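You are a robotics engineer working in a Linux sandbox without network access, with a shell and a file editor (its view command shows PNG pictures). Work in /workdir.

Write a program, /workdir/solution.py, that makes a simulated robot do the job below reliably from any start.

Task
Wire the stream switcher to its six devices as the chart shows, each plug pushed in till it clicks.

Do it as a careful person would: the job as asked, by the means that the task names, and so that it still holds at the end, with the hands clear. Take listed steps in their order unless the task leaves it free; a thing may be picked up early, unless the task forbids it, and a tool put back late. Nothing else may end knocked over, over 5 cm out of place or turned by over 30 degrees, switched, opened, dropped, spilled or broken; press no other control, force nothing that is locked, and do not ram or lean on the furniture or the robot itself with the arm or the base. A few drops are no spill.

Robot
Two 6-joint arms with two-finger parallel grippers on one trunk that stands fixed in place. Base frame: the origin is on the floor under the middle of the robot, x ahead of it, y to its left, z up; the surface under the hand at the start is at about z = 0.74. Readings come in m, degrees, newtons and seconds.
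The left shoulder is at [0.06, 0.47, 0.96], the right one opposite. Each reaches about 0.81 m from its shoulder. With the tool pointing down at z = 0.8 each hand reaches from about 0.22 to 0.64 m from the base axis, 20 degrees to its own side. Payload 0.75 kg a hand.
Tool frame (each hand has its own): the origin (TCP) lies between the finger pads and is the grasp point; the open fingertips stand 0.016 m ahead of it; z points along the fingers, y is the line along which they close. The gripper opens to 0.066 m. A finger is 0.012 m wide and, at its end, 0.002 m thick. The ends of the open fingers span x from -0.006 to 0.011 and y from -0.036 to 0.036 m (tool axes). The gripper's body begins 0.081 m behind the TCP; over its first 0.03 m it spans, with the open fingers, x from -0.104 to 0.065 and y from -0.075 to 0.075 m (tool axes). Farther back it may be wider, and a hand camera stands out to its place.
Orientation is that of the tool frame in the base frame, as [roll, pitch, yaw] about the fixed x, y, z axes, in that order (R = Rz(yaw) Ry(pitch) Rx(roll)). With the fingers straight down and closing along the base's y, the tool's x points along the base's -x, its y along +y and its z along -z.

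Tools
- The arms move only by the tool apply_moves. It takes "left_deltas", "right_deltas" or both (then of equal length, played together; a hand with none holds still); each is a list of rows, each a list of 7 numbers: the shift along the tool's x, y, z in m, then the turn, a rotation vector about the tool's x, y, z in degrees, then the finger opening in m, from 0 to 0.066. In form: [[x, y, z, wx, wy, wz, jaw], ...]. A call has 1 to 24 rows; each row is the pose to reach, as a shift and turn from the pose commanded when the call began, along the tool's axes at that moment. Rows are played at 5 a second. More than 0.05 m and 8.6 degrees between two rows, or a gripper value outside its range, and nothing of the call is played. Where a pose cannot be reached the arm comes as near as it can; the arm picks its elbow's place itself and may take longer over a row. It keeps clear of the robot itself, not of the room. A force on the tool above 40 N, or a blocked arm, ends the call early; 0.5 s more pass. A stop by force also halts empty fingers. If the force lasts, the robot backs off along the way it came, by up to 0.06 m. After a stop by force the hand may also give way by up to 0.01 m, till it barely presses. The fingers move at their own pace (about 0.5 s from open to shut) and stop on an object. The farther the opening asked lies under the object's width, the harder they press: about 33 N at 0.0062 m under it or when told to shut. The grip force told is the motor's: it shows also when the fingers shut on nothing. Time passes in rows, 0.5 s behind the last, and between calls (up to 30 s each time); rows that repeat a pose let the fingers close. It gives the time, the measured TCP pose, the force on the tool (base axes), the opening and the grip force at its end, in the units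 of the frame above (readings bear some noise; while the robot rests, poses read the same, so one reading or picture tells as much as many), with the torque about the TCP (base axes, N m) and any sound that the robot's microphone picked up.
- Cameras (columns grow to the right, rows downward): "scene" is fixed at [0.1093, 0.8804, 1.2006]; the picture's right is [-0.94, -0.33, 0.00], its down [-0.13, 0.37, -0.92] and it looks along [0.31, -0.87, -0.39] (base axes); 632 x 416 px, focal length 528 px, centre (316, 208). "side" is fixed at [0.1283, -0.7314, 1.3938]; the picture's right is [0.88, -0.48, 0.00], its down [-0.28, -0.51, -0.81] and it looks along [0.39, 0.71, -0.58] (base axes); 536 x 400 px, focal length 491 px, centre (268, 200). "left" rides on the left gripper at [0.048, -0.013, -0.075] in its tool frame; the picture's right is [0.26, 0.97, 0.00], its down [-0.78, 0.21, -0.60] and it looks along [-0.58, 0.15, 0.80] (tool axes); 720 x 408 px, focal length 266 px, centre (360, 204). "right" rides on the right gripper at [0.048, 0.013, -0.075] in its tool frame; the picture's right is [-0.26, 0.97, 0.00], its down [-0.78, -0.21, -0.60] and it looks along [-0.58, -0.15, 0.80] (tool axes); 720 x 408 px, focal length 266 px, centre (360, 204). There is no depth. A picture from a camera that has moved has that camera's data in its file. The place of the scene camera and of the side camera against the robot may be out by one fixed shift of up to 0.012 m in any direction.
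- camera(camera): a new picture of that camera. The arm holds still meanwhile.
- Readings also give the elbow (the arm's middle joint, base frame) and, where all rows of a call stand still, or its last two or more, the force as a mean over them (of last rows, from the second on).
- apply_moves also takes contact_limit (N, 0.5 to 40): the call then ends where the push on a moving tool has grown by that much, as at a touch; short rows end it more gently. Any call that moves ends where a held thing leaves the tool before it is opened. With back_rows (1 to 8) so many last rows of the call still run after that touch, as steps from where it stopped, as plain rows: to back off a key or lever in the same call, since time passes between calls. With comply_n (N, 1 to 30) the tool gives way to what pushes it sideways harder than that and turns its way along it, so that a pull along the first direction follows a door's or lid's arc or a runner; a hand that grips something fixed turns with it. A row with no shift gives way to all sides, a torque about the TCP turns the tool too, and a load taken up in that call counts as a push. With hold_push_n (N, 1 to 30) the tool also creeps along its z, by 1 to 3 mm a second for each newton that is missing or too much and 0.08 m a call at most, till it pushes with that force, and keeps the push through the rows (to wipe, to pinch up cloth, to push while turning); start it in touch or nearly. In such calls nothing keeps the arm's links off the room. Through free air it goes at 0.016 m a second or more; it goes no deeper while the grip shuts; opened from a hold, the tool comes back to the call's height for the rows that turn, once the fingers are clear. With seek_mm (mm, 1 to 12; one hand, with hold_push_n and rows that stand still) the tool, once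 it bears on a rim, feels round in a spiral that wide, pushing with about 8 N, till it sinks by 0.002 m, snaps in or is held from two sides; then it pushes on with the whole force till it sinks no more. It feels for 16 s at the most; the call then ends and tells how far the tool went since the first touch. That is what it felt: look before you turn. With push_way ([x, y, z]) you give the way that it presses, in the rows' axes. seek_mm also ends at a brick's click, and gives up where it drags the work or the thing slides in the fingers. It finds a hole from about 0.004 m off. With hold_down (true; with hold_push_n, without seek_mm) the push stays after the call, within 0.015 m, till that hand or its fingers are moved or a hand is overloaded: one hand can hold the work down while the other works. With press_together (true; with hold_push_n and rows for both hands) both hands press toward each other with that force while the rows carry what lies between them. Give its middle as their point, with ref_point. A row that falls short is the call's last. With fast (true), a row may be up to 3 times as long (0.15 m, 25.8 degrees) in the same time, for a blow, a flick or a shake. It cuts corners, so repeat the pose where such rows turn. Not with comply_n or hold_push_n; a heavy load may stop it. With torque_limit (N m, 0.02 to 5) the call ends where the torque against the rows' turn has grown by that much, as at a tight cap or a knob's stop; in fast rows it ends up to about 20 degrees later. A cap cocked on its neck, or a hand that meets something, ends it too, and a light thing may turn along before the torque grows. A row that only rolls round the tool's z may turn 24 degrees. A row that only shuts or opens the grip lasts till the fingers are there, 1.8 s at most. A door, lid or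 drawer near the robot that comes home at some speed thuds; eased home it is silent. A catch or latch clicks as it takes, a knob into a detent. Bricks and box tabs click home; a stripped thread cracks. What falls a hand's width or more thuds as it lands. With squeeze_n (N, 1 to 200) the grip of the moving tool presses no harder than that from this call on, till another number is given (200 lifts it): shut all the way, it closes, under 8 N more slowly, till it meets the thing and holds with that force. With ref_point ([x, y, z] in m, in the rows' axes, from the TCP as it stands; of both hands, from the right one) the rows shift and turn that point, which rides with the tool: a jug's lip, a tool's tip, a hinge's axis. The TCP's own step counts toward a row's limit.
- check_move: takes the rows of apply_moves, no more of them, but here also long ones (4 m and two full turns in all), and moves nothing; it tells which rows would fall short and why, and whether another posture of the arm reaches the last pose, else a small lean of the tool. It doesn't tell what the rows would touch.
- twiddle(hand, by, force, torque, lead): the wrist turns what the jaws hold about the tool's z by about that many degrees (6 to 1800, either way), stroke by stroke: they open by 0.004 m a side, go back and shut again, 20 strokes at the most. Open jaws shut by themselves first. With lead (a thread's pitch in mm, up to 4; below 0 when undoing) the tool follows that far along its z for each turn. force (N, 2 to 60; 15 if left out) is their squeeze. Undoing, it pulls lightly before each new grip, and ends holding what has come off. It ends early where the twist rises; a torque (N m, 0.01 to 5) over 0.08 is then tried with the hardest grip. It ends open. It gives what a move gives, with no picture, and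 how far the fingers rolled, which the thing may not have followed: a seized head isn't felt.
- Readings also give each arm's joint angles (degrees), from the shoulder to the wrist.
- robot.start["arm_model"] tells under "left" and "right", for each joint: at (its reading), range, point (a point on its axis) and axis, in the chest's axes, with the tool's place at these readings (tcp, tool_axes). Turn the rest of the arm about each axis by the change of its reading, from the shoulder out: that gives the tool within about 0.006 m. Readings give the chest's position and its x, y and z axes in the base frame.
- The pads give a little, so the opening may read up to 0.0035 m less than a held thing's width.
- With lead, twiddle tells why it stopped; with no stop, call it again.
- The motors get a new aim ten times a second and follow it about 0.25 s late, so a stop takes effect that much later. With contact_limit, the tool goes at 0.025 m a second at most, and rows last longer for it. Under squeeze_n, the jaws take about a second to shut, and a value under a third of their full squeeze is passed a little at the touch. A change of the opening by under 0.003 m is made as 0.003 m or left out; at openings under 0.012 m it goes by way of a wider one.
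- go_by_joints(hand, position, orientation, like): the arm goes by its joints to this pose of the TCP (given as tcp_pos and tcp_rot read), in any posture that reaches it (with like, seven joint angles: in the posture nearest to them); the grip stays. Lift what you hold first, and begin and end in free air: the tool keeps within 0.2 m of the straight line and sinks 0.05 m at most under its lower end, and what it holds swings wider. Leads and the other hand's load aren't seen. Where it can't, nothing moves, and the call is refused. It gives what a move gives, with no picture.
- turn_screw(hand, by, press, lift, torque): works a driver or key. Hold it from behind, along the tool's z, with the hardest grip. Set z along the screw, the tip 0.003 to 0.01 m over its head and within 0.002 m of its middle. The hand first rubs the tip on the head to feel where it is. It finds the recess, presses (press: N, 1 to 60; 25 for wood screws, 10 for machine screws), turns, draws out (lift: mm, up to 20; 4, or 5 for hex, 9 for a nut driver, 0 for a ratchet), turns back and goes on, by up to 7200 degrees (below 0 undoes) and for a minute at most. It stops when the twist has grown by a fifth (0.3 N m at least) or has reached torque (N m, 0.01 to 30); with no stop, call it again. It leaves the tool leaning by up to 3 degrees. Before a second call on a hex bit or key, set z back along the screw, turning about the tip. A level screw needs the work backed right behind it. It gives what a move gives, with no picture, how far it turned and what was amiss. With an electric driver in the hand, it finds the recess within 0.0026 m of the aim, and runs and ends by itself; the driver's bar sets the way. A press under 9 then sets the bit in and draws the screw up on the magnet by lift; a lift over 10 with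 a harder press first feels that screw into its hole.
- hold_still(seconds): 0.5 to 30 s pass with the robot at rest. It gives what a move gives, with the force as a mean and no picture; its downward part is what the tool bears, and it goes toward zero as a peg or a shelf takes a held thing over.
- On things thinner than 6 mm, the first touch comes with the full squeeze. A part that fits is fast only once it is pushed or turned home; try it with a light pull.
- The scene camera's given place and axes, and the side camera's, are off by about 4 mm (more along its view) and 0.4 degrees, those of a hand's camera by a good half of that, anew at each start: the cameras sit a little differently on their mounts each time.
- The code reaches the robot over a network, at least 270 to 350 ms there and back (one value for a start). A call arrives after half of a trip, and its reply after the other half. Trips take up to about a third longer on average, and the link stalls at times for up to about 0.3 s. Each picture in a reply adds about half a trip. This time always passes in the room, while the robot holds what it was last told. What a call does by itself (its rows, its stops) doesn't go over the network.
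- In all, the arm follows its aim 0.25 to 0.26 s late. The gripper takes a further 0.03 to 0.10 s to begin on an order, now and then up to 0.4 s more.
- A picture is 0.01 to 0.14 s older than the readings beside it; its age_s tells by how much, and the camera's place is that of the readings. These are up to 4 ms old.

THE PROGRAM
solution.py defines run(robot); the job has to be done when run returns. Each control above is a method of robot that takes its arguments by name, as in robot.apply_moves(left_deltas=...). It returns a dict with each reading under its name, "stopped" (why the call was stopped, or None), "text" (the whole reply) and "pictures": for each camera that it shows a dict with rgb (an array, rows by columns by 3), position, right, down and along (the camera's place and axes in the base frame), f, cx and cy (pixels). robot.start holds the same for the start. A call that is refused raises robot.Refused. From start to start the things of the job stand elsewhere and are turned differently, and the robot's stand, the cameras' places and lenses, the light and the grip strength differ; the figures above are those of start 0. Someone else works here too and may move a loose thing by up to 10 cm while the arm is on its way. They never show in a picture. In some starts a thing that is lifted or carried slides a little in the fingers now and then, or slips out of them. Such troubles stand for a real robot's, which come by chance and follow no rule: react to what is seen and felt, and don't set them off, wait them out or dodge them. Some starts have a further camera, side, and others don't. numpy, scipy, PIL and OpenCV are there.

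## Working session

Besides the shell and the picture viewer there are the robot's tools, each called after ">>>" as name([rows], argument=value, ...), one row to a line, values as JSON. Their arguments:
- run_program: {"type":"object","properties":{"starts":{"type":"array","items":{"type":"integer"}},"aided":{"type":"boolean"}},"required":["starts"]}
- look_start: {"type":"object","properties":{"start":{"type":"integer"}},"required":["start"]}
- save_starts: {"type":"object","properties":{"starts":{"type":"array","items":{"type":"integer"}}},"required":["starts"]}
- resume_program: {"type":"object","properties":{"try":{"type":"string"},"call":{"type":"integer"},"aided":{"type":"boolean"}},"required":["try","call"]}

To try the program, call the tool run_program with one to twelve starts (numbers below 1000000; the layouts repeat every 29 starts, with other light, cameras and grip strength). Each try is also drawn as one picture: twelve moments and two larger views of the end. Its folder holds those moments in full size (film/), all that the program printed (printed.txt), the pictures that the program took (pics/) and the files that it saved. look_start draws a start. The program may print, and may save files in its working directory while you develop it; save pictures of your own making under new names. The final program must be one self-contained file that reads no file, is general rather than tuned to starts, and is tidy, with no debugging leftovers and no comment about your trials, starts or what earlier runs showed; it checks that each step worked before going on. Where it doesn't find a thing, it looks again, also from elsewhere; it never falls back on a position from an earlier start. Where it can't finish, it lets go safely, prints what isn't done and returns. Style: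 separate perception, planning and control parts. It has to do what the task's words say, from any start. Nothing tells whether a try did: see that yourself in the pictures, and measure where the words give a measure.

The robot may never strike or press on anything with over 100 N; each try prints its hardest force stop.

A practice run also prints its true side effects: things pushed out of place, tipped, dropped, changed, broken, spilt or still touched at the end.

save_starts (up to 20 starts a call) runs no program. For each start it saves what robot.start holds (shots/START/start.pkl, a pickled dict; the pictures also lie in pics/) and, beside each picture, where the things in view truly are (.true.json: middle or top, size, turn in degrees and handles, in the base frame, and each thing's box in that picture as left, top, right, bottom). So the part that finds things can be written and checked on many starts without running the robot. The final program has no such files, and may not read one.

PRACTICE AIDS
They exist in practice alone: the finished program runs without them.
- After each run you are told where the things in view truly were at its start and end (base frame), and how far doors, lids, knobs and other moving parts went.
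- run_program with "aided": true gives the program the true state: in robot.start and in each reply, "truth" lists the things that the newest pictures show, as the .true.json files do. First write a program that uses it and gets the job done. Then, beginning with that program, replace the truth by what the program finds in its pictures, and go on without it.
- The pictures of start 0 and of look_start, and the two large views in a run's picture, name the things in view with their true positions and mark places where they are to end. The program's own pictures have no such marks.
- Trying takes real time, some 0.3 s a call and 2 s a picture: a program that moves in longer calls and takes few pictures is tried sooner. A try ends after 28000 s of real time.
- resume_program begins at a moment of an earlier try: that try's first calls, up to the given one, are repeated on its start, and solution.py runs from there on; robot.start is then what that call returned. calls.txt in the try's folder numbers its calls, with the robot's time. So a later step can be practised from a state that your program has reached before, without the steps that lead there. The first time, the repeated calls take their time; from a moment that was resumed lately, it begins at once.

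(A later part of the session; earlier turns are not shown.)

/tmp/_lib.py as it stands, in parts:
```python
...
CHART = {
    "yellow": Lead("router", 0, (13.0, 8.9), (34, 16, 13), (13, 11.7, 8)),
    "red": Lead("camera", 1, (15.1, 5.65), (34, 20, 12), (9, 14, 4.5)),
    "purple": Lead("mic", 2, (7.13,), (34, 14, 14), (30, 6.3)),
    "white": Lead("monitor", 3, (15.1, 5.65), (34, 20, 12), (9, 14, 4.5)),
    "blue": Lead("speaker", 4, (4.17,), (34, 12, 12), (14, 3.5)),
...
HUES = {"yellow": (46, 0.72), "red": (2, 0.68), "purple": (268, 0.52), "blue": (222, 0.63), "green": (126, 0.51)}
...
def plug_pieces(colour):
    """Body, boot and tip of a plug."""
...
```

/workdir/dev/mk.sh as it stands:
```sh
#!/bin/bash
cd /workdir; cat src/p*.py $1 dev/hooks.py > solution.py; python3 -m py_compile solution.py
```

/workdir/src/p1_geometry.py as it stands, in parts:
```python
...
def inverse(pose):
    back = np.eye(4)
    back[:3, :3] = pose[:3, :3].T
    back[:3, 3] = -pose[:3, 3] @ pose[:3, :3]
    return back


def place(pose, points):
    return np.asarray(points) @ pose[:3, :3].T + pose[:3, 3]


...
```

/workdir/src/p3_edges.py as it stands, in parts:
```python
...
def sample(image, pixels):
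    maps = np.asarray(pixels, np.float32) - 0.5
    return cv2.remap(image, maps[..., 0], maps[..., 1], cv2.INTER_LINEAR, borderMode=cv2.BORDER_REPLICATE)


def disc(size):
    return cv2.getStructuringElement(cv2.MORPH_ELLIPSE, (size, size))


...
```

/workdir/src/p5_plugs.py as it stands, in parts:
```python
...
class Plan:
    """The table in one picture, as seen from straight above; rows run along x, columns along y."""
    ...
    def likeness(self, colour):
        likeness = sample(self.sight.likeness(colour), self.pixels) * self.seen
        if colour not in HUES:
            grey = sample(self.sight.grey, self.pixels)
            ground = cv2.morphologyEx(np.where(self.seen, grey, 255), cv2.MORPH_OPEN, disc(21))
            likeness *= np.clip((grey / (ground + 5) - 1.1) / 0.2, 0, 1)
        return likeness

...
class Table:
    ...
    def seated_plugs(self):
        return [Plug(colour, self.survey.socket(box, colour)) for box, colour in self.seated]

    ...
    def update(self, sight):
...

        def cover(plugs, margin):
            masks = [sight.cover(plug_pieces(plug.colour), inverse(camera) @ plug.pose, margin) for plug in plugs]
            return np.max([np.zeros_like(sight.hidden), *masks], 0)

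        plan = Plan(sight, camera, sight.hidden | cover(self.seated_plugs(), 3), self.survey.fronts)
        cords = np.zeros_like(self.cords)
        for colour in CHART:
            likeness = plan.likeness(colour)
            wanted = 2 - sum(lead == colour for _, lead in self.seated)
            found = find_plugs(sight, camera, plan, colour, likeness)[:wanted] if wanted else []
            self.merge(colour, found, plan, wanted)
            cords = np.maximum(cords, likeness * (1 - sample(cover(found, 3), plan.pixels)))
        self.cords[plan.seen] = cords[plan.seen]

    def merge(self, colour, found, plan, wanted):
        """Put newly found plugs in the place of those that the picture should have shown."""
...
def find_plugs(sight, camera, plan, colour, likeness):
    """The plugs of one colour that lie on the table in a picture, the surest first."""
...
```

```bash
            estimate, [(good, expected)] = self.fit_boxes(sight, [box], prior, (7, 4, 2.5, 2))
            if good >= 7:
                best = max(best, (round(good / expected, 1), -shift, estimate), key=lambda entry: entry[:2])
        if best[2] is None:
            return 0
        self.estimate = best[2]
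        return best[0]

    def discover(self, sight, boxes):''')
open(p,'w').write(s)
E
cat > src/p6_planning.py <<'E'


# ---------------------------------------------------------------- planning

Grip = namedtuple("Grip", "hand lean back")
Task = namedtuple("Task", "plug box")
Route = namedtuple("Route", "grip gap pull spot")

PINCH = MM * np.array([3.5, 0, 11])
FINGER_END = MM * np.array([8.4, 0, 16.5])
HAND_BODY = np.array(list(product(np.linspace(-0.104, 0.065, 8), (-0.075, 0, 0.075), (-0.081,))))
LEANS = np.arange(10, 47, 3) * DEG
# Distances from a plug's front at which it can be held, with what each costs.
BACKS = {18 * MM: 0, 24 * MM: 0.7, 12 * MM: 1, 28 * MM: 2}
CARRY_HEIGHT = TABLE + 55 * MM
VIEW_HEIGHT = TABLE + 0.17
USUAL_JOINTS = np.radians([0, 20, 70, 0, 60, 0])


def tool_at(x, y, z, lean=0.0, heading=0.0):
    return level((x, y, z), heading) @ leaning(lean)


def grip_pose(colour, grip):
    """The tool in the frame of a plug that it holds, with its fingers ending just over the plug's underside."""
    turn = leaning(grip.lean)
    height = -CHART[colour].body[2] * MM / 2 + 1.5 * MM - place(turn, FINGER_END)[2]
    return frame((-grip.back - place(turn, PINCH)[0], 0, height)) @ turn


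def hover_pose(pose, distance):
    return pose @ frame((0, 0, -distance))


def reach_margin(survey, hand, pose):
    """How far the joints are from their limits and the wrist from lying straight; below 0 if out of reach."""
    joints = USUAL_JOINTS.copy()
    joints[0] = np.arctan2(*(pose[:2, 3] - survey.chains[hand].points[0, :2])[::-1])
    joints[5] = joints[0] - np.arctan2(-pose[0, 1], pose[1, 1])
    joints, miss = survey.joints_for(hand, pose, joints)
    if miss > 0.5 * MM:
        return -1.0
    return min(survey.chains[hand].slack(joints), joints[4] - 9 * DEG)


def is_clear(survey, pose):
    """Whether the hand's body stays over the table, the plugged-in leads and the boxes."""
    points = place(pose, HAND_BODY)
    behind = points[:, 0] - survey.fronts(points[:, 1])
    heights = np.select([behind > 0.025, behind > -0.008, behind > -0.06], [0.13, 0.058, 0.035], 0.015)
    return (points[:, 2] > TABLE + heights).all()


def pose_cost(survey, hand, pose):
    margin = reach_margin(survey, hand, pose) if is_clear(survey, pose) else -1
    return np.inf if margin < 0 else 3 * max(0, 1 - margin / (6 * DEG)) ** 2


def pick_cost(survey, plug, grip):
    pose = plug.pose @ grip_pose(plug.colour, grip)
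    cost = pose_cost(survey, grip.hand, pose)
    return cost if np.isinf(cost) else max(cost, pose_cost(survey, grip.hand, hover_pose(pose, 0.05)))


def plugging_costs(survey, box, colour):
    """The grips with which a plug can be pushed home in a box that may yet slide back, with their costs."""
    costs = {}
    for grip in map(Grip._make, product(HANDS, LEANS, BACKS)):
        home, before, behind = (survey.socket(box, colour) @ frame((x, 0, 0)) @ grip_pose(colour, grip)
                                for x in (0, -0.05, 0.015))
        cost = pose_cost(survey, grip.hand, home)
        if np.isfinite(cost):
            cost += pose_cost(survey, grip.hand, before)
            cost += 2 * np.clip(1 - reach_margin(survey, grip.hand, behind) / (3 * DEG), 0, 3)
            costs[grip] = cost + BACKS[grip.back] + ((grip.lean - 31 * DEG) / (14 * DEG)) ** 2
    return {grip: cost for grip, cost in costs.items() if np.isfinite(cost)}


def taken(obstacles, plug, along, across):
    """What the plan of obstacles holds on a grid in a plug's frame."""
    grid = np.dstack([*np.meshgrid(along, across), np.zeros((len(across), len(along)))])
    return sample(obstacles, Plan.cells(place(plug.pose, grid)))


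def finger_room(obstacles, plug, back):
    """The cost of what lies in the fingers' way, and the best gap to leave beside the plug."""
    half, along = CHART[plug.colour].body[1] * MM / 2, np.arange(-12, 7) * MM - back
    options = []
    for gap, cost in ((7 * MM, 0), (4 * MM, 0.3), (2 * MM, 1)):
        strip = half + np.arange(1.5 * MM, gap + 3.5 * MM, MM)
        options.append((cost + taken(obstacles, plug, along, np.r_[strip, -strip]).sum() / 12, gap))
    return min(options)


def pull_distance(obstacles, plug, back):
    """How far a plug has to be drawn back to come out from under the cords that cross it."""
    along = np.arange(-back, CHART[plug.colour].tip[0] * MM, MM)
    crossed = taken(obstacles, plug, along, np.arange(-3, 4) * MM).mean(0) > 0.4
    return along[-1] - along[crossed][0] + 5 * MM if crossed.sum() > 2 else 0.0


def plan_route(table, task, relay=False):
    """How to take a plug and, if no one grip serves till its socket, where to lay it down on the way."""
    survey, plug = table.survey, task.plug
    obstacles = table.obstacles(plug)
    rooms = {back: finger_room(obstacles, plug, back) for back in BACKS}
    picks = {grip: pick_cost(survey, plug, grip) + rooms[grip.back][0]
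             for grip in map(Grip._make, product(HANDS, LEANS, BACKS))}
    picks = {grip: cost for grip, cost in picks.items() if np.isfinite(cost)}
    plugs = plugging_costs(survey, task.box, plug.colour)
    if not picks or not plugs:
        return None
    direct = {grip: picks[grip] + plugs[grip] for grip in picks if grip in plugs}
    grip, spot = min(direct, key=direct.get, default=None), None
    if relay or grip is None or direct[grip] > min(picks.values()) + min(plugs.values()) + 4:
        grip, spot = plan_relay(table, task, obstacles, picks, plugs) or (grip, None)
    if grip is None:
        return None
    return Route(grip, rooms[grip.back][1], pull_distance(obstacles, plug, grip.back), spot)


def plan_relay(table, task, obstacles, picks, plugs):
    """A grip and a free spot from which the plug can be taken on with a good grip for its socket."""
    survey, colour = table.survey, task.plug.colour
    ends = middle_of(task.plug)[1], survey.socket(task.box, colour)[1, 3]
    size, spots = CHART[colour].body, []
    for y, distance in product(np.arange(min(*ends) - 0.05, max(*ends) + 0.05, 0.012), (0.07, 0.09, 0.11, 0.13, 0.15)):
        spot = lying(colour, survey.fronts(y) - distance, y, 0)
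        load = taken(obstacles, spot, np.arange(-size[0] - 6, CHART[colour].tip[0], 2) * MM, np.arange(-16, 17, 2) * MM)
        spots.append((20 * load.mean() + 5 * abs(y - ends[0]) + 8 * abs(distance - 0.09), spot))
    firsts = sorted(picks, key=lambda grip: picks[grip] + BACKS[grip.back] + abs(grip.lean - 31 * DEG))
    firsts = list({grip[:2]: grip for grip in reversed(firsts)}.values())[::-1]
    seconds = sorted(plugs, key=plugs.get)[:2]
    for _, spot in sorted(spots, key=lambda entry: entry[0]):
        if any(pick_cost(survey, spot, grip) < 0.5 for grip in seconds):
            able = [grip for grip in firsts if pick_cost(survey, spot, grip) < 2]
            if able:
                return min(able, key=lambda grip: picks[grip] + abs(grip.lean - 31 * DEG)), spot
    return None


def open_tasks(table):
    """Each loose plug with the box that it is for; a lead's left plug goes to its left socket."""
    tasks = []
    for colour, plugs in table.loose.items():
        boxes = table.open_sockets(colour)
        if len(plugs) == len(boxes):
            tasks += map(Task, sorted(plugs, key=lambda plug: -middle_of(plug)[1]), boxes)
    return tasks


def task_cost(table, task):
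    """How much a task would hinder the others; a lead once begun is finished first."""
    colour, socket = task.plug.colour, table.survey.socket(task.box, task.plug.colour)
    ys = [table.survey.socket(box, colour)[1, 3] for box in ("switcher", CHART[colour].device)]
    cost = -6 * (len(table.loose[colour]) == 1)
    for other in sum(table.loose.values(), []):
        if other is not task.plug:
            x, y, _ = place(inverse(socket), middle_of(other))
            cost += 2 * (abs(y) < 0.028 and x > -0.12)
            if other.colour == colour:
                cost += 20 * max(0, np.hypot(x, y) - 0.3) + 3 * (y * (middle_of(task.plug)[1] - socket[1, 3]) > 0
                                                                 and abs(y) < abs(middle_of(task.plug)[1] - socket[1, 3]))
            else:
                cost += 0.7 * (min(ys) < middle_of(other)[1] < max(ys))
    return cost


def view_over(survey, hand, x, y, height=VIEW_HEIGHT):
    """A pose in reach from which the hand's camera looks down on a place."""
    x = np.clip(x - 0.05, 0.26, survey.part("switcher")[0] - 0.12)
    while reach_margin(survey, hand, tool_at(x, y, height)) < 3 * DEG and SIDE[hand] * y < 0.3:
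        x, y = x - 0.004, y + SIDE[hand] * 0.01
    return tool_at(x, y, height)
E
cat > src/p7_arm.py <<'E'


# ---------------------------------------------------------------- control: one arm

OPEN = 0.066


class Setback(Exception):
    """A step did not work out; the job goes on from a new look."""


class Arm:
    """Moves one hand to true poses, making up for its readings' errors and its joints' friction."""

    # A joint sags by so much per metre of lever, and sticks till its aim leads it by so much more.
    SAG = np.array([0, 2.15, 2.15, 3, 3.3, 0]) * DEG
    FRICTION = np.array([0.26, 0.69, 0.5, 0.28, 0.18, 0.42]) * DEG
    STIFFNESS = np.array([72, 140, 220, 70, 45, 10])

    def __init__(self, rig, hand):
        self.rig, self.hand, self.survey = rig, hand, rig.survey
        self.chain = rig.survey.chains[hand]
        self.aim, self.jaw = self.read_pose, self.opening
        self.held = self.grasped = None

    @property
    def joints(self):
        return self.chain.blend(np.radians(self.rig.reply[self.hand + "_joint angles"]), self.read_pose)

    @property
    def read_pose(self):
        return read_pose(self.rig.reply, self.hand)

    @property
    def opening(self):
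        return self.rig.reply[self.hand + "_gripper_width"]

    @property
    def force(self):
        return np.array(self.rig.reply[self.hand + "_contact_force"])

    @property
    def pose(self):
        return self.survey.tool(self.hand, self.joints, self.read_pose)

    def joints_for(self, goal, near=None):
        return self.survey.joints_for(self.hand, goal, self.joints if near is None else near)[0]

    def sag(self, joints):
        return self.SAG * self.chain.jacobian(joints)[1][2]

    def relax(self):
        """Note that a stop has made the motors hold the arm where it is."""
        self.aim = self.chain.forward(self.joints + self.sag(self.joints))

    def play(self, aims, **options):
        """Send poses to the motors, 24 at a time; returns why they were stopped, if they were."""
        for first in range(0, len(aims), 24):
            steps = [untwist(inverse(self.aim) @ aim) for aim in aims[first:first + 24]]
            rows = [[*step[:3], *np.degrees(step[3:]), self.jaw] for step in steps]
            reply = self.rig.call("apply_moves", **{self.hand + "_deltas": np.array(rows).tolist()}, **options)
            self.aim = aims[first:first + 24][-1]
            if reply["stopped"]:
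                self.relax()
                return reply["stopped"]
        return None

    def led(self, target, way, lead):
        """The aim that brings the joints to a target when they come to it by a given way."""
        lead = np.where(way > 0.04 * DEG, np.maximum(lead, self.FRICTION), lead)
        lead = np.where(way < -0.04 * DEG, np.minimum(lead, -self.FRICTION), lead)
        return self.chain.forward(target + self.sag(target) + lead)

    def pressing(self, goal, way, force=np.zeros(3), point=np.zeros(3)):
        """The aim at which the tool, come to a goal along a way, presses with a force at a point of its own."""
        target = self.joints_for(goal)
        turns = target - self.joints_for(frame(-0.01 * way) @ goal, target)
        jacobian = self.chain.jacobian(target)[1]
        torques = jacobian.T @ np.r_[force, np.cross(goal[:3, :3] @ point, force)]
        lead = self.FRICTION * np.tanh(turns / (0.15 * DEG)) + torques / self.STIFFNESS
        return self.chain.forward(target + self.sag(target) + lead)

    def move(self, *goals, pace=0.03, jaw=None):
        """Go along straight lines through true poses."""
        self.jaw = self.jaw if jaw is None else jaw
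        joints, aims = self.joints, [self.aim]
        for start, goal in zip([self.pose, *goals], goals):
            joints = self.joints_for(goal, joints)
            way = joints - self.joints_for(toward(goal, start, 0.01), joints)
            aims += between(aims[-1], self.led(joints, way, np.zeros(6)), pace)
        stop = self.play(aims[1:])
        if stop:
            raise Setback(stop)

    def settle(self, goal, along, tolerances, rounds=4):
        """Nudge the hand till its pinch is at its place for a goal, within tolerances along a frame's axes."""
        for done in range(rounds + 1):
            miss = (place(self.pose, PINCH) - place(goal, PINCH)) @ along[:3, :3]
            if (abs(miss) < tolerances).all() or done == rounds:
                return abs(miss / tolerances).max()
            joints, target = self.joints, self.joints_for(goal)
            lead = self.chain.solve(self.aim, joints)[0] - joints - self.sag(target)
            lead = np.clip(lead, -2.5 * self.FRICTION, 2.5 * self.FRICTION)
            self.play(between(self.aim, self.led(target, target - joints, lead), 0.012))

    def grip(self, jaw):
        self.jaw = jaw
        self.play([self.aim])

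    def anchor(self, goal):
        """Go to a true pose in free air by an absolute order, after which the aim is known for sure."""
        target = self.joints_for(goal)
        aim, like = self.chain.forward(target), np.zeros(7)
        like[self.chain.moving] = np.degrees(target)
        angles = Rotation.from_matrix(aim[:3, :3]).as_euler("xyz", degrees=True)
        try:
            reply = self.rig.call("go_by_joints", hand=self.hand, position=aim[:3, 3].tolist(),
                                  orientation=angles.tolist(), like=like.tolist())
        except self.rig.robot.Refused:
            self.move(goal)
            return
        self.aim = aim
        if reply["stopped"]:
            self.relax()

    def look(self, box=None, shifts=(0,)):
        """Take a picture and let the survey learn from it, first of all about a box that may have been pushed."""
        picture = self.rig.call("camera", camera=self.hand)["pictures"][self.hand]
        sight, survey = Sight(self.hand, picture, self.joints, self.opening), self.survey
        survey.begin(sight)
        fingers = sight.hidden
        if self.held:
            self.held = self.refit_held(sight)
            pose = inverse(survey.mount(self.hand)) @ self.held.pose
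            sight.hidden = fingers | sight.cover(plug_pieces(self.held.colour), pose, 4)
        sight.hidden = sight.hidden | sight.other_leads(None)
        if box:
            sight.fits = {box: survey.follow(sight, box, shifts)}
        else:
            sight.fits = survey.update(sight) if self.hand in survey.locked else {}
        sight.hidden = fingers
        return sight

    def refit_held(self, sight):
        """The held plug as it was grasped, unless the picture shows that it has slid since."""
        mount = self.survey.mount(self.hand)
        steady = fit_plug(sight, mount, self.grasped, STEADY, (4, 3, 2))
        shift = length(middle_of(steady) - middle_of(self.grasped))
        if steady.share > 0.8 * self.grasped.share and shift < 0.7 * MM:
            return steady
        self.grasped = max(steady, fit_plug(sight, mount, self.grasped, SLID, (7, 4, 3, 2)),
                           fit_plug(sight, mount, self.grasped, SLID, (22, 14, 8, 4, 3, 2)),
                           key=lambda plug: plug.share)
        return self.grasped


class Rig:
    """The robot, its newest readings, what it has heard and what is known of the room."""

    def __init__(self, robot):
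        self.robot, self.reply = robot, robot.start
        start = robot.start
        mounts = {hand: inverse(read_pose(start, hand)) @ Sight(hand, start["pictures"][hand], None, 0).read_pose
                  for hand in HANDS}
        self.survey = Survey({hand: Chain(start, hand) for hand in HANDS}, mounts)
        self.arms = {hand: Arm(self, hand) for hand in HANDS}
        self.sounds = []

    def call(self, control, **arguments):
        reply = getattr(self.robot, control)(**arguments)
        if "left_tcp_pos" in reply:
            self.reply = reply
        self.sounds += [sound for sound in ("snap", "click", "pop") if sound in str(reply.get("heard"))]
        return reply


def read_pose(reply, hand):
    turn = Rotation.from_euler("xyz", reply[hand + "_tcp_rot"], degrees=True)
    return frame(reply[hand + "_tcp_pos"], turn.as_rotvec())
E
cat > src/p8_plugging.py <<'E'


# ---------------------------------------------------------------- control: handling a plug

def resting(plug):
    """A plug set flat on the table, if that is how it seems to lie; else only freed of its roll."""
    flat = lying(plug.colour, *plug.pose[:2, 3], heading_of(plug.pose))
    if middle_of(plug)[2] - middle_of(flat)[2] < 2 * MM:
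        return flat, GRASPED
    return flat._replace(pose=raised(flat.pose, middle_of(plug)[2] - middle_of(flat)[2])), GRASPED + SLID / 2


def sight_plug(arm, plug):
    """A closer look at a plug that lies before the fingers."""
    sight = arm.look()
    camera = arm.survey.camera(sight)
    seen = fit_plug(sight, camera, plug._replace(blur=0), NEW_VIEW)
    if seen.share < 0.8:
        seen = max(seen, fit_plug(sight, camera, plug._replace(blur=0), GUESSED, (16, 10, 6, 3, 2)), key=merit)
    if seen.share < 0.55 or seen.seen < 0.3 or abs(untwist(inverse(plug.pose) @ seen.pose)[5]) > 25 * DEG:
        raise Setback("the plug is not where it was seen")
    return seen


def check_grip(arm, colour):
    if not -3.5 * MM < arm.opening - CHART[colour].body[1] * MM < 1.5 * MM:
        raise Setback("the fingers do not hold the plug by its sides")


def pick(arm, plug, route):
    """Take a plug from the table and lift it."""
    colour, hold = plug.colour, grip_pose(plug.colour, route.grip)
    across = np.clip(route.gap - MM, MM, 2 * MM)
    arm.move(raised(hover_pose(resting(plug)[0].pose @ hold, 0.045), 0.015),
             jaw=CHART[colour].body[1] * MM + 2 * max(route.gap, 7 * MM))
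    plug = sight_plug(arm, plug)
    arm.move(hover_pose(resting(plug)[0].pose @ hold, 0.02), pace=0.015, jaw=CHART[colour].body[1] * MM + 2 * route.gap)
    flat, drift = resting(sight_plug(arm, plug))
    arm.settle(hover_pose(flat.pose @ hold, 0.016), flat.pose, [4 * MM, across, 5 * MM])
    if arm.settle(flat.pose @ hold, flat.pose, [2.5 * MM, across, 1.2 * MM]) > 3:
        raise Setback("something keeps the fingers from the plug")
    arm.grip(0.0)
    check_grip(arm, colour)
    sight = arm.look()
    guess = flat._replace(pose=inverse(arm.survey.tool_in(sight)) @ flat.pose)
    held = fit_plug(sight, arm.survey.mount(arm.hand), guess, drift, (10, 6, 4, 3, 2))
    if held.share < 0.5:
        raise Setback("the plug cannot be made out in the fingers")
    arm.held = arm.grasped = held
    drawn = arm.pose @ frame(-route.pull * held.pose[:3, 0])
    arm.move(raised(arm.pose, 3 * MM), raised(drawn, 3 * MM), raised(drawn, CARRY_HEIGHT - flat.pose[2, 3]), pace=0.012)
    check_grip(arm, colour)


def carry(arm, goal):
    """Bring the held plug over a pose, at carrying height and well in front of the boxes."""
    start, held = arm.pose @ arm.held.pose, arm.held
    front = arm.survey.fronts(np.linspace(start[1, 3], goal[1, 3], 20)).min() - CHART[held.colour].tip[0] * MM - 0.025
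    poses = [level((min(pose[0, 3], front), pose[1, 3], CARRY_HEIGHT), heading_of(pose)) for pose in (start, goal)]
    arm.move(*[pose @ inverse(held.pose) for pose in poses], pace=0.02)
    check_grip(arm, held.colour)


def lay_down(arm, spot):
    carry(arm, spot.pose)
    arm.look()
    goal = spot.pose @ inverse(arm.held.pose)
    arm.move(raised(goal, 0.012), pace=0.015)
    arm.settle(raised(goal, MM), spot.pose, [5 * MM, 5 * MM, 1.5 * MM], 2)


def let_go(arm):
    """Open the fingers a little, draw them back along their length and rise clear of everything."""
    if arm.jaw == 0:
        arm.grip(min(OPEN, max(arm.opening, 0.012) + 0.012))
    arm.held = None
    if arm.pose[2, 3] < TABLE + 0.13:
        arm.play(between(arm.aim, hover_pose(arm.aim, 0.04), 0.012))
        arm.jaw = OPEN
        arm.play(between(arm.aim, raised(arm.aim, TABLE + 0.15 - arm.pose[2, 3]), 0.03))


class Plugging:
    """Guides the held plug into a socket and pushes it home."""

    SIDEWAYS = np.array([0, 1, 1, 0.6, 0.6, 0.6])
    # Heights (mm) tried in turn, since the tip's height is the least sure of all.
    HEIGHTS = (0, 0, 0.9, -0.9, 0, 1.7, -1.7, 0.5, -0.5, 2.5)

    def __init__(self, arm, box):
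        self.arm, self.box, self.colour = arm, box, arm.held.colour
        self.bias = np.zeros(6)

    @property
    def socket(self):
        return self.arm.survey.socket(self.box, self.colour)

    @property
    def offset(self):
        """The plug's tip in the socket's frame."""
        return untwist(inverse(self.socket) @ self.arm.pose @ tip_of(self.arm.held))

    def tool_for(self, offset):
        return self.socket @ twist(offset) @ inverse(tip_of(self.arm.held))

    def aim(self, offset, force=(0, 0, 0), way=1):
        axes = self.socket[:3, :3]
        return self.arm.pressing(self.tool_for(offset + self.bias), way * axes[:, 0], axes @ force,
                                 self.arm.held.pose[:3, 3])

    def watch(self, pushed=0.0):
        """Look at the plug and at the box, which may have been pushed back so far; tells if the box was seen."""
        check_grip(self.arm, self.colour)
        sight = self.arm.look(self.box, np.linspace(0, pushed, 1 + int(np.ceil(pushed / (3 * MM)))))
        if self.arm.held.share < 0.4:
            raise Setback("the plug cannot be made out in the fingers")
        return sight.fits[self.box] > 0

    def stand_off(self, pushed):
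        """Hold the plug back, up and aside, where the camera sees the socket well."""
        for aside in (12, -12):
            self.arm.move(self.tool_for(MM * np.array([-25, SIDE[self.arm.hand] * aside, 18, 0, 0, 0])), pace=0.02)
            if self.watch(pushed):
                break
            pushed = 0.024
        else:
            raise Setback("the socket is not where it was seen")
        home = self.tool_for([CHART[self.colour].tip[0] * MM, 0, 0, 0, 0, 0])
        if reach_margin(self.arm.survey, self.arm.hand, home) < -2 * DEG or not is_clear(self.arm.survey, raised(home, 0.005)):
            raise Setback("the plug cannot be pushed home with this grip")

    def line_up(self, wanted):
        """Come straight at the socket and stop just before it, till the tip is where it is wanted."""
        arm = self.arm
        for done, gain in enumerate((0.8, 0.6, 0.5, 0.4, 0.4)):
            back, near = self.aim(wanted - [12 * MM, 0, 0, 0, 0, 0], way=-1), self.aim(wanted - [3.5 * MM, 0, 0, 0, 0, 0])
            arm.play(between(arm.aim, back, 0.008) + between(back, near, 0.004) + [near])
            if done == 0:
                self.watch()
            miss = self.offset - wanted
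            self.bias -= gain * miss * self.SIDEWAYS
            if length(miss[1:3]) < 1.0 * MM and length(miss[3:]) < 1.2 * DEG:
                break

    def push(self, wanted):
        """Push ever harder along the socket's axis; tells whether the plug snapped home."""
        arm, sounds = self.arm, len(self.arm.rig.sounds)
        free, force, unseen, inside, strained = arm.force, np.zeros(3), 0.0, False, 0
        depth = 2 * MM
        for step in range(70):
            before, reading = arm.pose[:3, 3], length(arm.force)
            goal = self.aim(np.r_[depth, wanted[1:]], force)
            sway = [goal @ frame(turn=turn) for turn in DEG * np.array([(0, 0, 1), (1, 0, 0), (0, 0, -1), (-1, 0, 0)])]
            stop = arm.play(between(arm.aim, goal, 0.0015 if step == 0 else 0.006) + (sway + [goal]) * bool(strained))
            gone = (arm.pose[:3, 3] - before) @ self.socket[:3, 0]
            unseen += max(gone, 0)
            if not stop and reading > 25 and length(arm.force) < 0.3 * reading:
                arm.relax()
                stop = True
            if stop or {"snap", "click"} & set(arm.rig.sounds[sounds:]):
                break
            check_grip(arm, self.colour)
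            if unseen > (6 if inside else 1) * MM or (force[0] > 9 and not inside):
                if self.watch(unseen):
                    unseen = 0.0
                if {"snap", "click"} & set(arm.rig.sounds[sounds:]):
                    break
            offset = self.offset
            note("push", step, force, self.socket[:3, :3].T @ (free - arm.force), offset, inside, unseen)
            inside = inside or offset[0] - unseen > 3 * MM
            if not inside and (force[0] > 9 or length(offset[1:3] - wanted[1:3]) > 2.2 * MM):
                break
            depth = offset[0] + (2 if gone > MM and force[0] < 5 else 1) * MM
            if inside:
                wanted = offset * [0, 1, 1, 0, 0, 0.5]
            force[1:] -= 0.4 * (self.socket[:3, :3].T @ (free - arm.force))[1:] * [1, 0.5] * (force[0] > 3)
            force[1:] = np.clip(force[1:], -0.4 * force[0], 0.4 * force[0])
            if gone < 0.8 * MM and length(arm.force) > 35:
                strained += 1
            elif gone < 0.8 * MM:
                force[0] += 2
            if strained > 4 or force[0] > 40:
                break
        self.ease()
        self.unseen = unseen
        return bool({"snap", "click"} & set(arm.rig.sounds[sounds:]))

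    def ease(self):
        """Take the push off without drawing the plug back."""
        arm = self.arm
        if length(arm.force) > 8:
            axis = self.socket[:3, 0]
            arm.play(between(arm.aim, arm.pressing(arm.pose, axis * 0.01, axis), 0.02))

    def run(self):
        carry(self.arm, self.socket @ frame((-CHART[self.colour].tip[0] * MM - 0.025, 0, 0)))
        self.arm.look()
        self.stand_off(0.0)
        for height in self.HEIGHTS:
            wanted = np.array([0, 0, height * MM, 0, 0, 0])
            self.line_up(wanted)
            note("lined", height, self.offset)
            if self.push(wanted):
                return
            self.arm.play(between(self.arm.aim, self.aim(self.offset * [0, 1, 1, 0, 0, 0] - [12 * MM, 0, 0, 0, 0, 0], way=-1), 0.005))
            if self.unseen > 2 * MM:
                self.stand_off(self.unseen)
        raise Setback("the plug does not go in")
E
cat > src/p9_job.py <<'E'


# ---------------------------------------------------------------- the job

class Job:
    """Surveys the boxes, then plugs in one plug after another."""

    # Views of the row of boxes: sideways place, height over the table, lean and heading (degrees).
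    ROW_VIEWS = ((0.10, 0.16, 20, 0), (0.21, 0.16, 20, 0), (0.33, 0.16, 12, 0), (0.22, 0.12, 30, -15),
                 (0.12, 0.11, 38, 10))
    MORE_ROW_VIEWS = ((0.44, 0.15, 8, 0), (0.27, 0.13, 20, 0), (0.38, 0.13, 10, -10), (0.05, 0.13, 35, 0))

    def __init__(self, robot):
        self.rig = Rig(robot)
        self.survey, self.table = self.rig.survey, Table(self.rig.survey)
        self.busy = None
        self.setbacks = Counter()

    def park(self, hand):
        self.rig.arms[hand].anchor(tool_at(0.30, SIDE[hand] * 0.33, TABLE + 0.24))

    def arm(self, hand):
        """One arm to work with; the other gets out of its way."""
        if self.busy not in (None, hand):
            self.park(self.busy)
        self.busy = hand
        return self.rig.arms[hand]

    def view_row(self, hand, views):
        arm, survey = self.arm(hand), self.survey
        for y, height, lean, heading in views:
            x = min(0.46, survey.part("switcher")[0] - 0.07) if survey.known else 0.45
            arm.move(tool_at(x, SIDE[hand] * y, TABLE + height, lean * DEG, SIDE[hand] * heading * DEG), jaw=0.0)
            sight = arm.look()
            if hand in survey.locked or survey.lock(sight):
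                survey.discover(sight, [box for box in BOXES if box not in survey.known])
        arm.move(raised(arm.pose, 0.04), jaw=OPEN)

    def view_table(self, x, y, hand=None, height=VIEW_HEIGHT):
        arm = self.arm(hand or (self.busy if abs(y) < 0.03 else "left" if y > 0 else "right"))
        arm.anchor(view_over(self.survey, arm.hand, x, y, height))
        self.table.update(arm.look())

    def sweep(self, hand, distance=0.09, offset=0.0):
        x, y, _ = self.survey.part("switcher")
        for aside in np.arange(0.06 + offset, SIDE[hand] * y + 0.46, 0.15):
            self.view_table(x - distance, SIDE[hand] * aside, hand)

    def look_round(self):
        for hand, arm in self.rig.arms.items():
            self.park(hand)
            self.survey.fit_fingers(arm.look())
        for hand in HANDS:
            self.view_row(hand, self.ROW_VIEWS)
            if hand not in self.survey.locked:
                self.view_row(hand, self.MORE_ROW_VIEWS)
            if hand in self.survey.locked:
                self.sweep(hand)
        for hand in reversed(HANDS):
            if len(self.survey.known) < len(BOXES):
                self.view_row(hand, self.MORE_ROW_VIEWS)

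    def transfer(self, task):
        plug, socket = task.plug, (task.box, task.plug.colour)
        route = plan_route(self.table, task)
        note("route", socket, plug, route)
        if route is None:
            self.setbacks[socket] += 1
            return
        if route.grip.hand != self.busy:
            self.arm(route.grip.hand).anchor(view_over(self.survey, route.grip.hand, *middle_of(plug)[:2]))
        arm = self.arm(route.grip.hand)
        self.table.fresh = []
        try:
            pick(arm, plug, route)
            self.table.forget(plug)
            if route.spot:
                lay_down(arm, route.spot)
                self.table.loose[plug.colour].append(route.spot)
                self.setbacks[socket] += 0.3
            else:
                Plugging(arm, task.box).run()
                self.table.seated.add(socket)
        except Setback as setback:
            note("setback", socket, setback)
            self.setbacks[socket] += 1
            if arm.held and arm.opening > 0.008:
                here = arm.pose @ arm.held.pose
                spot = lying(plug.colour, min(here[0, 3], self.survey.fronts(here[1, 3]) - 0.09), here[1, 3], 0)
                lay_down(arm, spot)
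                self.table.loose[plug.colour].append(spot)
        let_go(arm)

    def run(self):
        self.look_round()
        searches = 0
        for _ in range(150):
            if len(self.table.seated) == 2 * len(CHART) or searches > 4:
                break
            tasks = [task for task in open_tasks(self.table) if self.setbacks[task.box, task.plug.colour] < 4]
            note("tasks", self.table, tasks)
            task = min(tasks, default=None,
                       key=lambda task: task_cost(self.table, task) + 4 * int(self.setbacks[task.box, task.plug.colour]))
            if task is None:
                for hand in (self.busy, *set(HANDS) - {self.busy}):
                    self.sweep(hand, 0.09 + 0.07 * (searches % 2), 0.04 * searches % 0.12)
                searches += 1
            elif self.table.is_fresh(task.plug):
                self.transfer(task)
            else:
                self.view_table(*middle_of(task.plug)[:2])
                if not self.table.is_fresh(task.plug):
                    self.table.forget(task.plug)
        for hand in HANDS:
            self.park(hand)
        for colour, lead in CHART.items():
            for box in ("switcher", lead.device):
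                if (box, colour) not in self.table.seated:
                    print(f"Not done: the {colour} lead is not plugged into the {box}.")


def run(robot):
    Job(robot).run()
E
sed -i 's/from collections import namedtuple/from collections import Counter, namedtuple/' src/p1_geometry.py
cat > dev/hooks.py <<'E'


# ---- dev hooks
import pickle as _pk, traceback as _tb, time as _time
_LOG = []; _N = [0]
np.set_printoptions(precision=4, suppress=True, linewidth=200)
_DBG = open('dbg.txt', 'w')
def dbg(*a): print(*a, file=_DBG, flush=True)
def _f(T): return f"{(T[:3,3]*1e3).round(1)}{np.degrees(Rotation.from_matrix(T[:3,:3]).as_euler('xyz')).round(1)}"
def _p(p): return f"{p.colour[0]}({p.pose[0,3]*1e3:.0f},{p.pose[1,3]*1e3:.0f},{np.degrees(heading_of(p.pose)):.0f})"
def _o(o): return f"{(o[:3]*1e3).round(1)}{np.degrees(o[3:]).round(1)}"
def note(kind, *a):
    if kind == 'push': dbg(f"    push {a[0]} ff{a[1].round(0)} fc{a[2].round(0)} {_o(a[3])} {'in' if a[4] else ''} u{a[5]*1e3:.1f}")
    elif kind == 'lined': dbg(f"   lined h{a[0]} {_o(a[1])}")
    elif kind == 'route':
        r = a[2]; dbg(f"== #{_N[0]} {a[0]} {_p(a[1])} z{middle_of(a[1])[2]*1e3:.0f} s{a[1].share:.2f}", r and f"{r.grip.hand} lean{np.degrees(r.grip.lean):.0f} back{r.grip.back*1e3:.0f} gap{r.gap*1e3:.0f} pull{r.pull*1e3:.0f} {r.spot and _p(r.spot)}")
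    elif kind == 'tasks': dbg('  map', ' '.join(_p(p) + ('*' if a[0].is_fresh(p) else '') for p in sum(a[0].loose.values(), [])), '|', ' '.join(f"{t.plug.colour[0]}>{t.box[:2]}{task_cost(a[0], t):.1f}" for t in a[1]))
    else: dbg('!!', f'#{_N[0]}', kind, *a)
_call = Rig.call
def _lcall(self, control, **a):
    _N[0] += 1
    try: r = _call(self, control, **a)
    except self.robot.Refused as e: dbg('!! refused', control, str(e)[:200]); raise
    if control == 'camera':
        if r.get('heard'): dbg('!! heard in camera', r['heard'])
        return r
    extra = [l for l in r['text'].split('\n') if not l.startswith(('left_', 'right_', 'chest', 'time', 'left joints allow', 'right joints allow', 'stops so far', 'stopped in'))]
    _LOG.append(dict(kind='call', n=_N[0], control=control, args=a, reply={k: v for k, v in r.items() if k not in ('pictures',)},
                     aim={h: x.aim for h, x in self.arms.items()}, pose={h: x.pose for h, x in self.arms.items()}))
    h = a.get('hand') or ('left' if 'left_deltas' in a else 'right')
    dbg(f"  #{_N[0]} t{r['time']:.0f} {h[0]}{control[0]} {(self.arms[h].pose[:3, 3]*1e3).round(1)} F{r[h+'_contact_force']} w{r[h+'_gripper_width']*1e3:.1f} {'STOP ' + r['stopped'][15:130] if r['stopped'] else ''} {str(extra)[:200] if extra else ''}")
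    return r
Rig.call = _lcall
_look = Arm.look
def _llook(self, *a):
    before = Estimate(*[x.copy() for x in self.rig.survey.estimate])
    s = _look(self, *a); S = self.rig.survey; s.n = _N[0]
    _LOG.append(dict(kind='look', n=_N[0], hand=s.hand, joints=s.joints, jaw=s.jaw, cam=S.camera(s), mount=S.mount(s.hand), tool=S.tool_in(s), fits=s.fits,
                     boxes={b: S.box(b) for b in S.known}, before=tuple(before), known=list(S.known), plugs=[]))
    if self.held: _LOG[-1]['plugs'].append((self.held.colour, inverse(S.mount(s.hand)) @ self.held.pose)); _LOG[-1]['held'] = tuple(self.held)
    dbg(f"  look {s.n}", {k[:3]: round(v, 2) for k, v in s.fits.items()}, (S.part(a[0]) * [1e3, 1e3, 57.3]).round(1) if a else '',
        f"held {_f(self.held.pose)} s{self.held.share:.2f} b{self.held.blur:.2f}{' slid' if self.held is self.grasped else ''}" if self.held else '')
    return s
Arm.look = _llook
def _last(): return [e for e in _LOG if e['kind'] == 'look'][-1]
_update = Table.update
def _lupdate(self, s):
    _update(self, s); e = _last(); e['scan'] = True; e['seated'] = set(self.seated)
    e['plugs'] += [(p.colour, inverse(e['cam']) @ p.pose) for p in sum(self.loose.values(), []) if self.is_fresh(p)]
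Table.update = _lupdate
_fit = fit_plug
def fit_plug(sight, camera, plug, drift, reaches=(8, 5, 3, 2)):
    p = _fit(sight, camera, plug, drift, reaches)
    if drift is NEW_VIEW or reaches[0] in (16, 10):
        _last()['plugs'].append((p.colour, inverse(camera) @ p.pose)); dbg(f"    fit{reaches[0]} {_f(p.pose)} s{p.share:.2f} seen{p.seen:.2f} b{p.blur:.2f} from {_f(plug.pose)}")
    return p
_run = run
def run(robot):
    t = _time.time()
    try: _run(robot)
    except Exception: dbg(_tb.format_exc()); print("EXC", _tb.format_exc()[-300:])
    finally: _pk.dump(_LOG, open('log.pkl', 'wb')); dbg('real', round(_time.time() - t), 'cpu', round(_time.process_time()))
E
dev/mk.sh; cat > /tmp/t.py <<'E'
import sys; sys.path.insert(0,'/workdir/dev')
from lib import *
run='013_start0'; L=[e for e in log(run) if e['kind']=='look']; st=start(0); S=new_survey(st)
T=Table(S)
for e in L:
    if e['n'] in (28,30,32,160,162,164):
        s=sight_of(run,e); S.estimate=Estimate(*e['before']); S.known=e['known']; t=time.time(); T.update(s)
        print(e['n'],round(time.time()-t,2),[(p.colour[0],(p.pose[:3,3]*1e3).round(),round(np.degrees(heading_of(p.pose))),round(p.share,2),round(p.blur,2)) for p in sum(T.loose.values(),[])])
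    if e['n']==32:
        for t in open_tasks(T):
            t0=time.time(); r=plan_route(T,t); print(t.plug.colour,t.box,task_cost(T,t),r and (r.grip,r.gap,r.pull,r.spot and r.spot.pose[:2,3]),round(time.time()-t0,1))
cv2.imwrite('/workdir/view/a.png',np.uint8(np.clip(T.obstacles(None)*160,0,255))[::-1,::-1])
E
python3 /tmp/t.py | sed 's/np.float64//g; s/array//g'
```

```text
28 0.86 [('y', ([491., 303., 746.]), -4, 1.0, (-0.01)), ('y', ([485., 232., 747.]), -5, 1.0, (0.08)), ('r', ([478., -63., 745.]), -3, 1.0, (0.07)), ('r', ([482.,   7., 746.]), -3, 1.0, (-0.14)), ('p', ([482., 352., 746.]), 14, 1.0, (-0.05)), ('g', ([ 519., -189.,  746.]), -6, 1.0, (-0.08))]
30 0.74 [('y', ([492., 300., 745.]), -4, 1.0, (0.09)), ('y', ([486., 231., 746.]), -5, 1.0, (-0.02)), ('r', ([482.,   5., 746.]), -3, 1.0, (-0.05)), ('r', ([478., -63., 745.]), -3, 1.0, (0.07)), ('p', ([468., 417., 746.]), 15, 1.0, (-0.04)), ('p', ([482., 352., 746.]), 14, 1.0, (-0.05)), ('w', ([461., 102., 745.]), 2, 1.0, (0.13)), ('w', ([459., 172., 746.]), 2, 0.96, (-0.11)), ('g', ([ 519., -189.,  746.]), -6, 1.0, (-0.08))]
32 0.61 [('y', ([486., 231., 746.]), -5, 1.0, (-0.02)), ('y', ([492., 300., 745.]), -4, 1.0, (0.09)), ('r', ([482.,   5., 746.]), -3, 1.0, (-0.05)), ('r', ([478., -63., 745.]), -3, 1.0, (0.07)), ('p', ([468., 417., 746.]), 13, 1.0, (-0.07)), ('p', ([485., 348., 746.]), 12, 1.0, (-0.21)), ('w', ([461., 102., 745.]), 2, 1.0, (0.13)), ('w', ([460., 170., 745.]), 2, 0.98, (-0.01)), ('g', ([ 519., -189.,  746.]), -6, 1.0, (-0.08))]
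yellow router 2.0999999999999996 (Grip(hand='left', lean=(0.3839724354387525), back=0.018000000000000002), 0.007, 0.0, None) 0.7
yellow switcher 2.0999999999999996 (Grip(hand='left', lean=(0.5410520681182421), back=0.018000000000000002), 0.007, 0.0, None) 0.9
red camera 8.770709691385823 (Grip(hand='left', lean=(0.5410520681182421), back=0.018000000000000002), 0.007, (0.012000000000000007), None) 0.7
red switcher 7.800000000000001 (Grip(hand='left', lean=(0.8028514559173916), back=0.024), 0.004, (0.011000000000000006), None) 0.7
purple mic 6.4 (Grip(hand='left', lean=(0.5410520681182421), back=0.018000000000000002), 0.007, 0.0, None) 0.8
purple switcher 2.86733361989117 (Grip(hand='left', lean=(0.5410520681182421), back=0.018000000000000002), 0.004, 0.0, None) 0.8
white switcher 6.4 (Grip(hand='left', lean=(0.6457718232379019), back=0.018000000000000002), 0.007, 0.0, None) 0.8
white monitor 4.6700533446461865 (Grip(hand='left', lean=(0.5410520681182421), back=0.018000000000000002), 0.007, (0.029000000000000022), ([0.4621, 0.0409])) 0.8
160 0.79 [('y', ([486., 231., 746.]), -5, 1.0, (-0.02)), ('y', ([492., 300., 745.]), -4, 1.0, (0.09)), ('r', ([481., -67., 743.]), -3, 1.0, (-0.04)), ('r', ([482.,   5., 746.]), -3, 1.0, (-0.05)), ('p', ([468., 417., 746.]), 13, 1.0, (-0.07)), ('p', ([485., 348., 746.]), 12, 1.0, (-0.21)), ('w', ([461., 102., 745.]), 2, 1.0, (0.13)), ('w', ([460., 170., 745.]), 2, 0.98, (-0.01)), ('b', ([ 485., -370.,  746.]), -11, 1.0, (-0.06)), ('b', ([ 495., -300.,  747.]), -8, 1.0, (0.01)), ('g', ([ 526., -125.,  746.]), -5, 1.0, (-0.09)), ('g', ([ 519., -189.,  746.]), -6, 1.0, (-0.08))]
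162 0.47 [('y', ([486., 231., 746.]), -5, 1.0, (-0.02)), ('y', ([492., 300., 745.]), -4, 1.0, (0.09)), ('r', ([482., -66., 745.]), -1, 1.0, (0.1)), ('r', ([485.,   4., 746.]), -2, 1.0, (0.04)), ('p', ([468., 417., 746.]), 13, 1.0, (-0.07)), ('p', ([485., 348., 746.]), 12, 1.0, (-0.21)), ('w', ([461., 102., 745.]), 2, 1.0, (0.13)), ('w', ([460., 170., 745.]), 2, 0.98, (-0.01)), ('b', ([ 498., -300.,  745.]), -8, 1.0, (-0.04)), ('b', ([ 485., -370.,  746.]), -11, 1.0, (-0.06)), ('g', ([ 522., -193.,  746.]), -4, 1.0, (-0.01)), ('g', ([ 526., -125.,  746.]), -5, 1.0, (-0.09))]
164 0.44 [('y', ([486., 231., 746.]), -5, 1.0, (-0.02)), ('y', ([492., 300., 745.]), -4, 1.0, (0.09)), ('r', ([482., -66., 745.]), -1, 1.0, (0.1)), ('r', ([485.,   4., 746.]), -2, 1.0, (0.04)), ('p', ([468., 417., 746.]), 13, 1.0, (-0.07)), ('p', ([485., 348., 746.]), 12, 1.0, (-0.21)), ('w', ([461., 102., 745.]), 2, 1.0, (0.13)), ('w', ([460., 170., 745.]), 2, 0.98, (-0.01)), ('b', ([ 488., -370.,  746.]), -8, 1.0, (0.1)), ('b', ([ 498., -300.,  745.]), -8, 1.0, (-0.04)), ('g', ([ 522., -193.,  746.]), -4, 1.0, (-0.01)), ('g', ([ 526., -125.,  746.]), -5, 1.0, (-0.09))]
```

View /workdir/view/a.png

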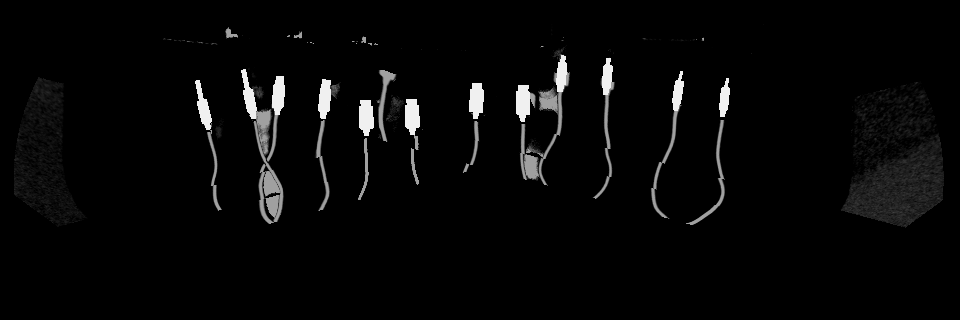

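```bash
cd /workdir; python3 - <<'E'
p='/workdir/src/p5_plugs.py'; s=open(p).read()
s=s.replace('''            ground = cv2.morphologyEx(np.where(self.seen, grey, 255), cv2.MORPH_OPEN, disc(21))
            likeness *= np.clip((grey / (ground + 5) - 1.1) / 0.2, 0, 1)
''','''            bare = np.float32(likeness > 0.7)
            filled = np.where(bare, grey, cv2.blur(grey * bare, (31, 31)) / (cv2.blur(bare, (31, 31)) + 1e-6))
            ground = cv2.medianBlur(np.uint8(np.clip(filled, 0, 255)), 41)
            likeness *= np.clip((grey / (ground + 5.0) - 1.08) / 0.17, 0, 1)
''')
s=s.replace('''        def cover(plugs, margin):
            masks = [sight.cover(plug_pieces(plug.colour), inverse(camera) @ plug.pose, margin) for plug in plugs]
            return np.max([np.zeros_like(sight.hidden), *masks], 0)

        plan = Plan(sight, camera, sight.hidden | cover(self.seated_plugs(), 3), self.survey.fronts)
        cords = np.zeros_like(self.cords)
        for colour in CHART:
            likeness = plan.likeness(colour)
            wanted = 2 - sum(lead == colour for _, lead in self.seated)
            found = find_plugs(sight, camera, plan, colour, likeness)[:wanted] if wanted else []
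            self.merge(colour, found, plan, wanted)
            cords = np.maximum(cords, likeness * (1 - sample(cover(found, 3), plan.pixels)))
''','''        def cover(plugs, parts=slice(None)):
            pieces = [place(plug.pose, piece) for plug in plugs for piece in plug_pieces(plug.colour)[parts]]
            return sight.cover(pieces, inverse(camera), 3)

        plan = Plan(sight, camera, sight.hidden | cover(self.seated_plugs()), self.survey.fronts)
        cords, shiny = np.zeros_like(self.cords), np.zeros_like(sight.hidden)
        for colour in (*HUES, "white"):
            likeness = plan.likeness(colour)
            wanted = 2 - sum(lead == colour for _, lead in self.seated)
            found = find_plugs(sight, camera, plan, colour, likeness)[:wanted] if wanted else []
            self.merge(colour, found, plan, wanted)
            shiny |= cover(found, slice(2, 3))
            explained = cover(found) | shiny * (colour == "white")
            cords = np.maximum(cords, likeness * (1 - sample(explained, plan.pixels)))
''')
open(p,'w').write(s)
E
python3 /tmp/t.py | sed 's/np.float64//g; s/array//g' | cut -c1-150 | sed -n 3,11p; dev/mk.sh
```

```text
32 0.56 [('y', ([486., 231., 746.]), -5, 1.0, (-0.02)), ('y', ([492., 300., 745.]), -4, 1.0, (0.09)), ('r', ([482.,   5., 746.]), -3, 1.0, (-0.05)), (
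yellow router 2.0999999999999996 (Grip(hand='left', lean=(0.3839724354387525), back=0.018000000000000002), 0.007, 0.0, None) 0.7
yellow switcher 2.0999999999999996 (Grip(hand='left', lean=(0.5410520681182421), back=0.018000000000000002), 0.007, 0.0, None) 0.9
red camera 8.770709691385823 (Grip(hand='left', lean=(0.5410520681182421), back=0.018000000000000002), 0.007, 0.0, None) 0.7
red switcher 7.800000000000001 (Grip(hand='left', lean=(0.8028514559173916), back=0.024), 0.007, 0.0, None) 0.8
purple mic 6.4 (Grip(hand='left', lean=(0.5410520681182421), back=0.018000000000000002), 0.007, 0.0, None) 0.8
purple switcher 2.86733361989117 (Grip(hand='left', lean=(0.5410520681182421), back=0.018000000000000002), 0.007, 0.0, None) 0.8
white switcher 6.4 (Grip(hand='left', lean=(0.6457718232379019), back=0.018000000000000002), 0.007, 0.0, None) 0.8
white monitor 4.6700533446461865 (Grip(hand='left', lean=(0.5410520681182421), back=0.018000000000000002), 0.007, 0.0, ([0.4621, 0.0409])) 0.9
```

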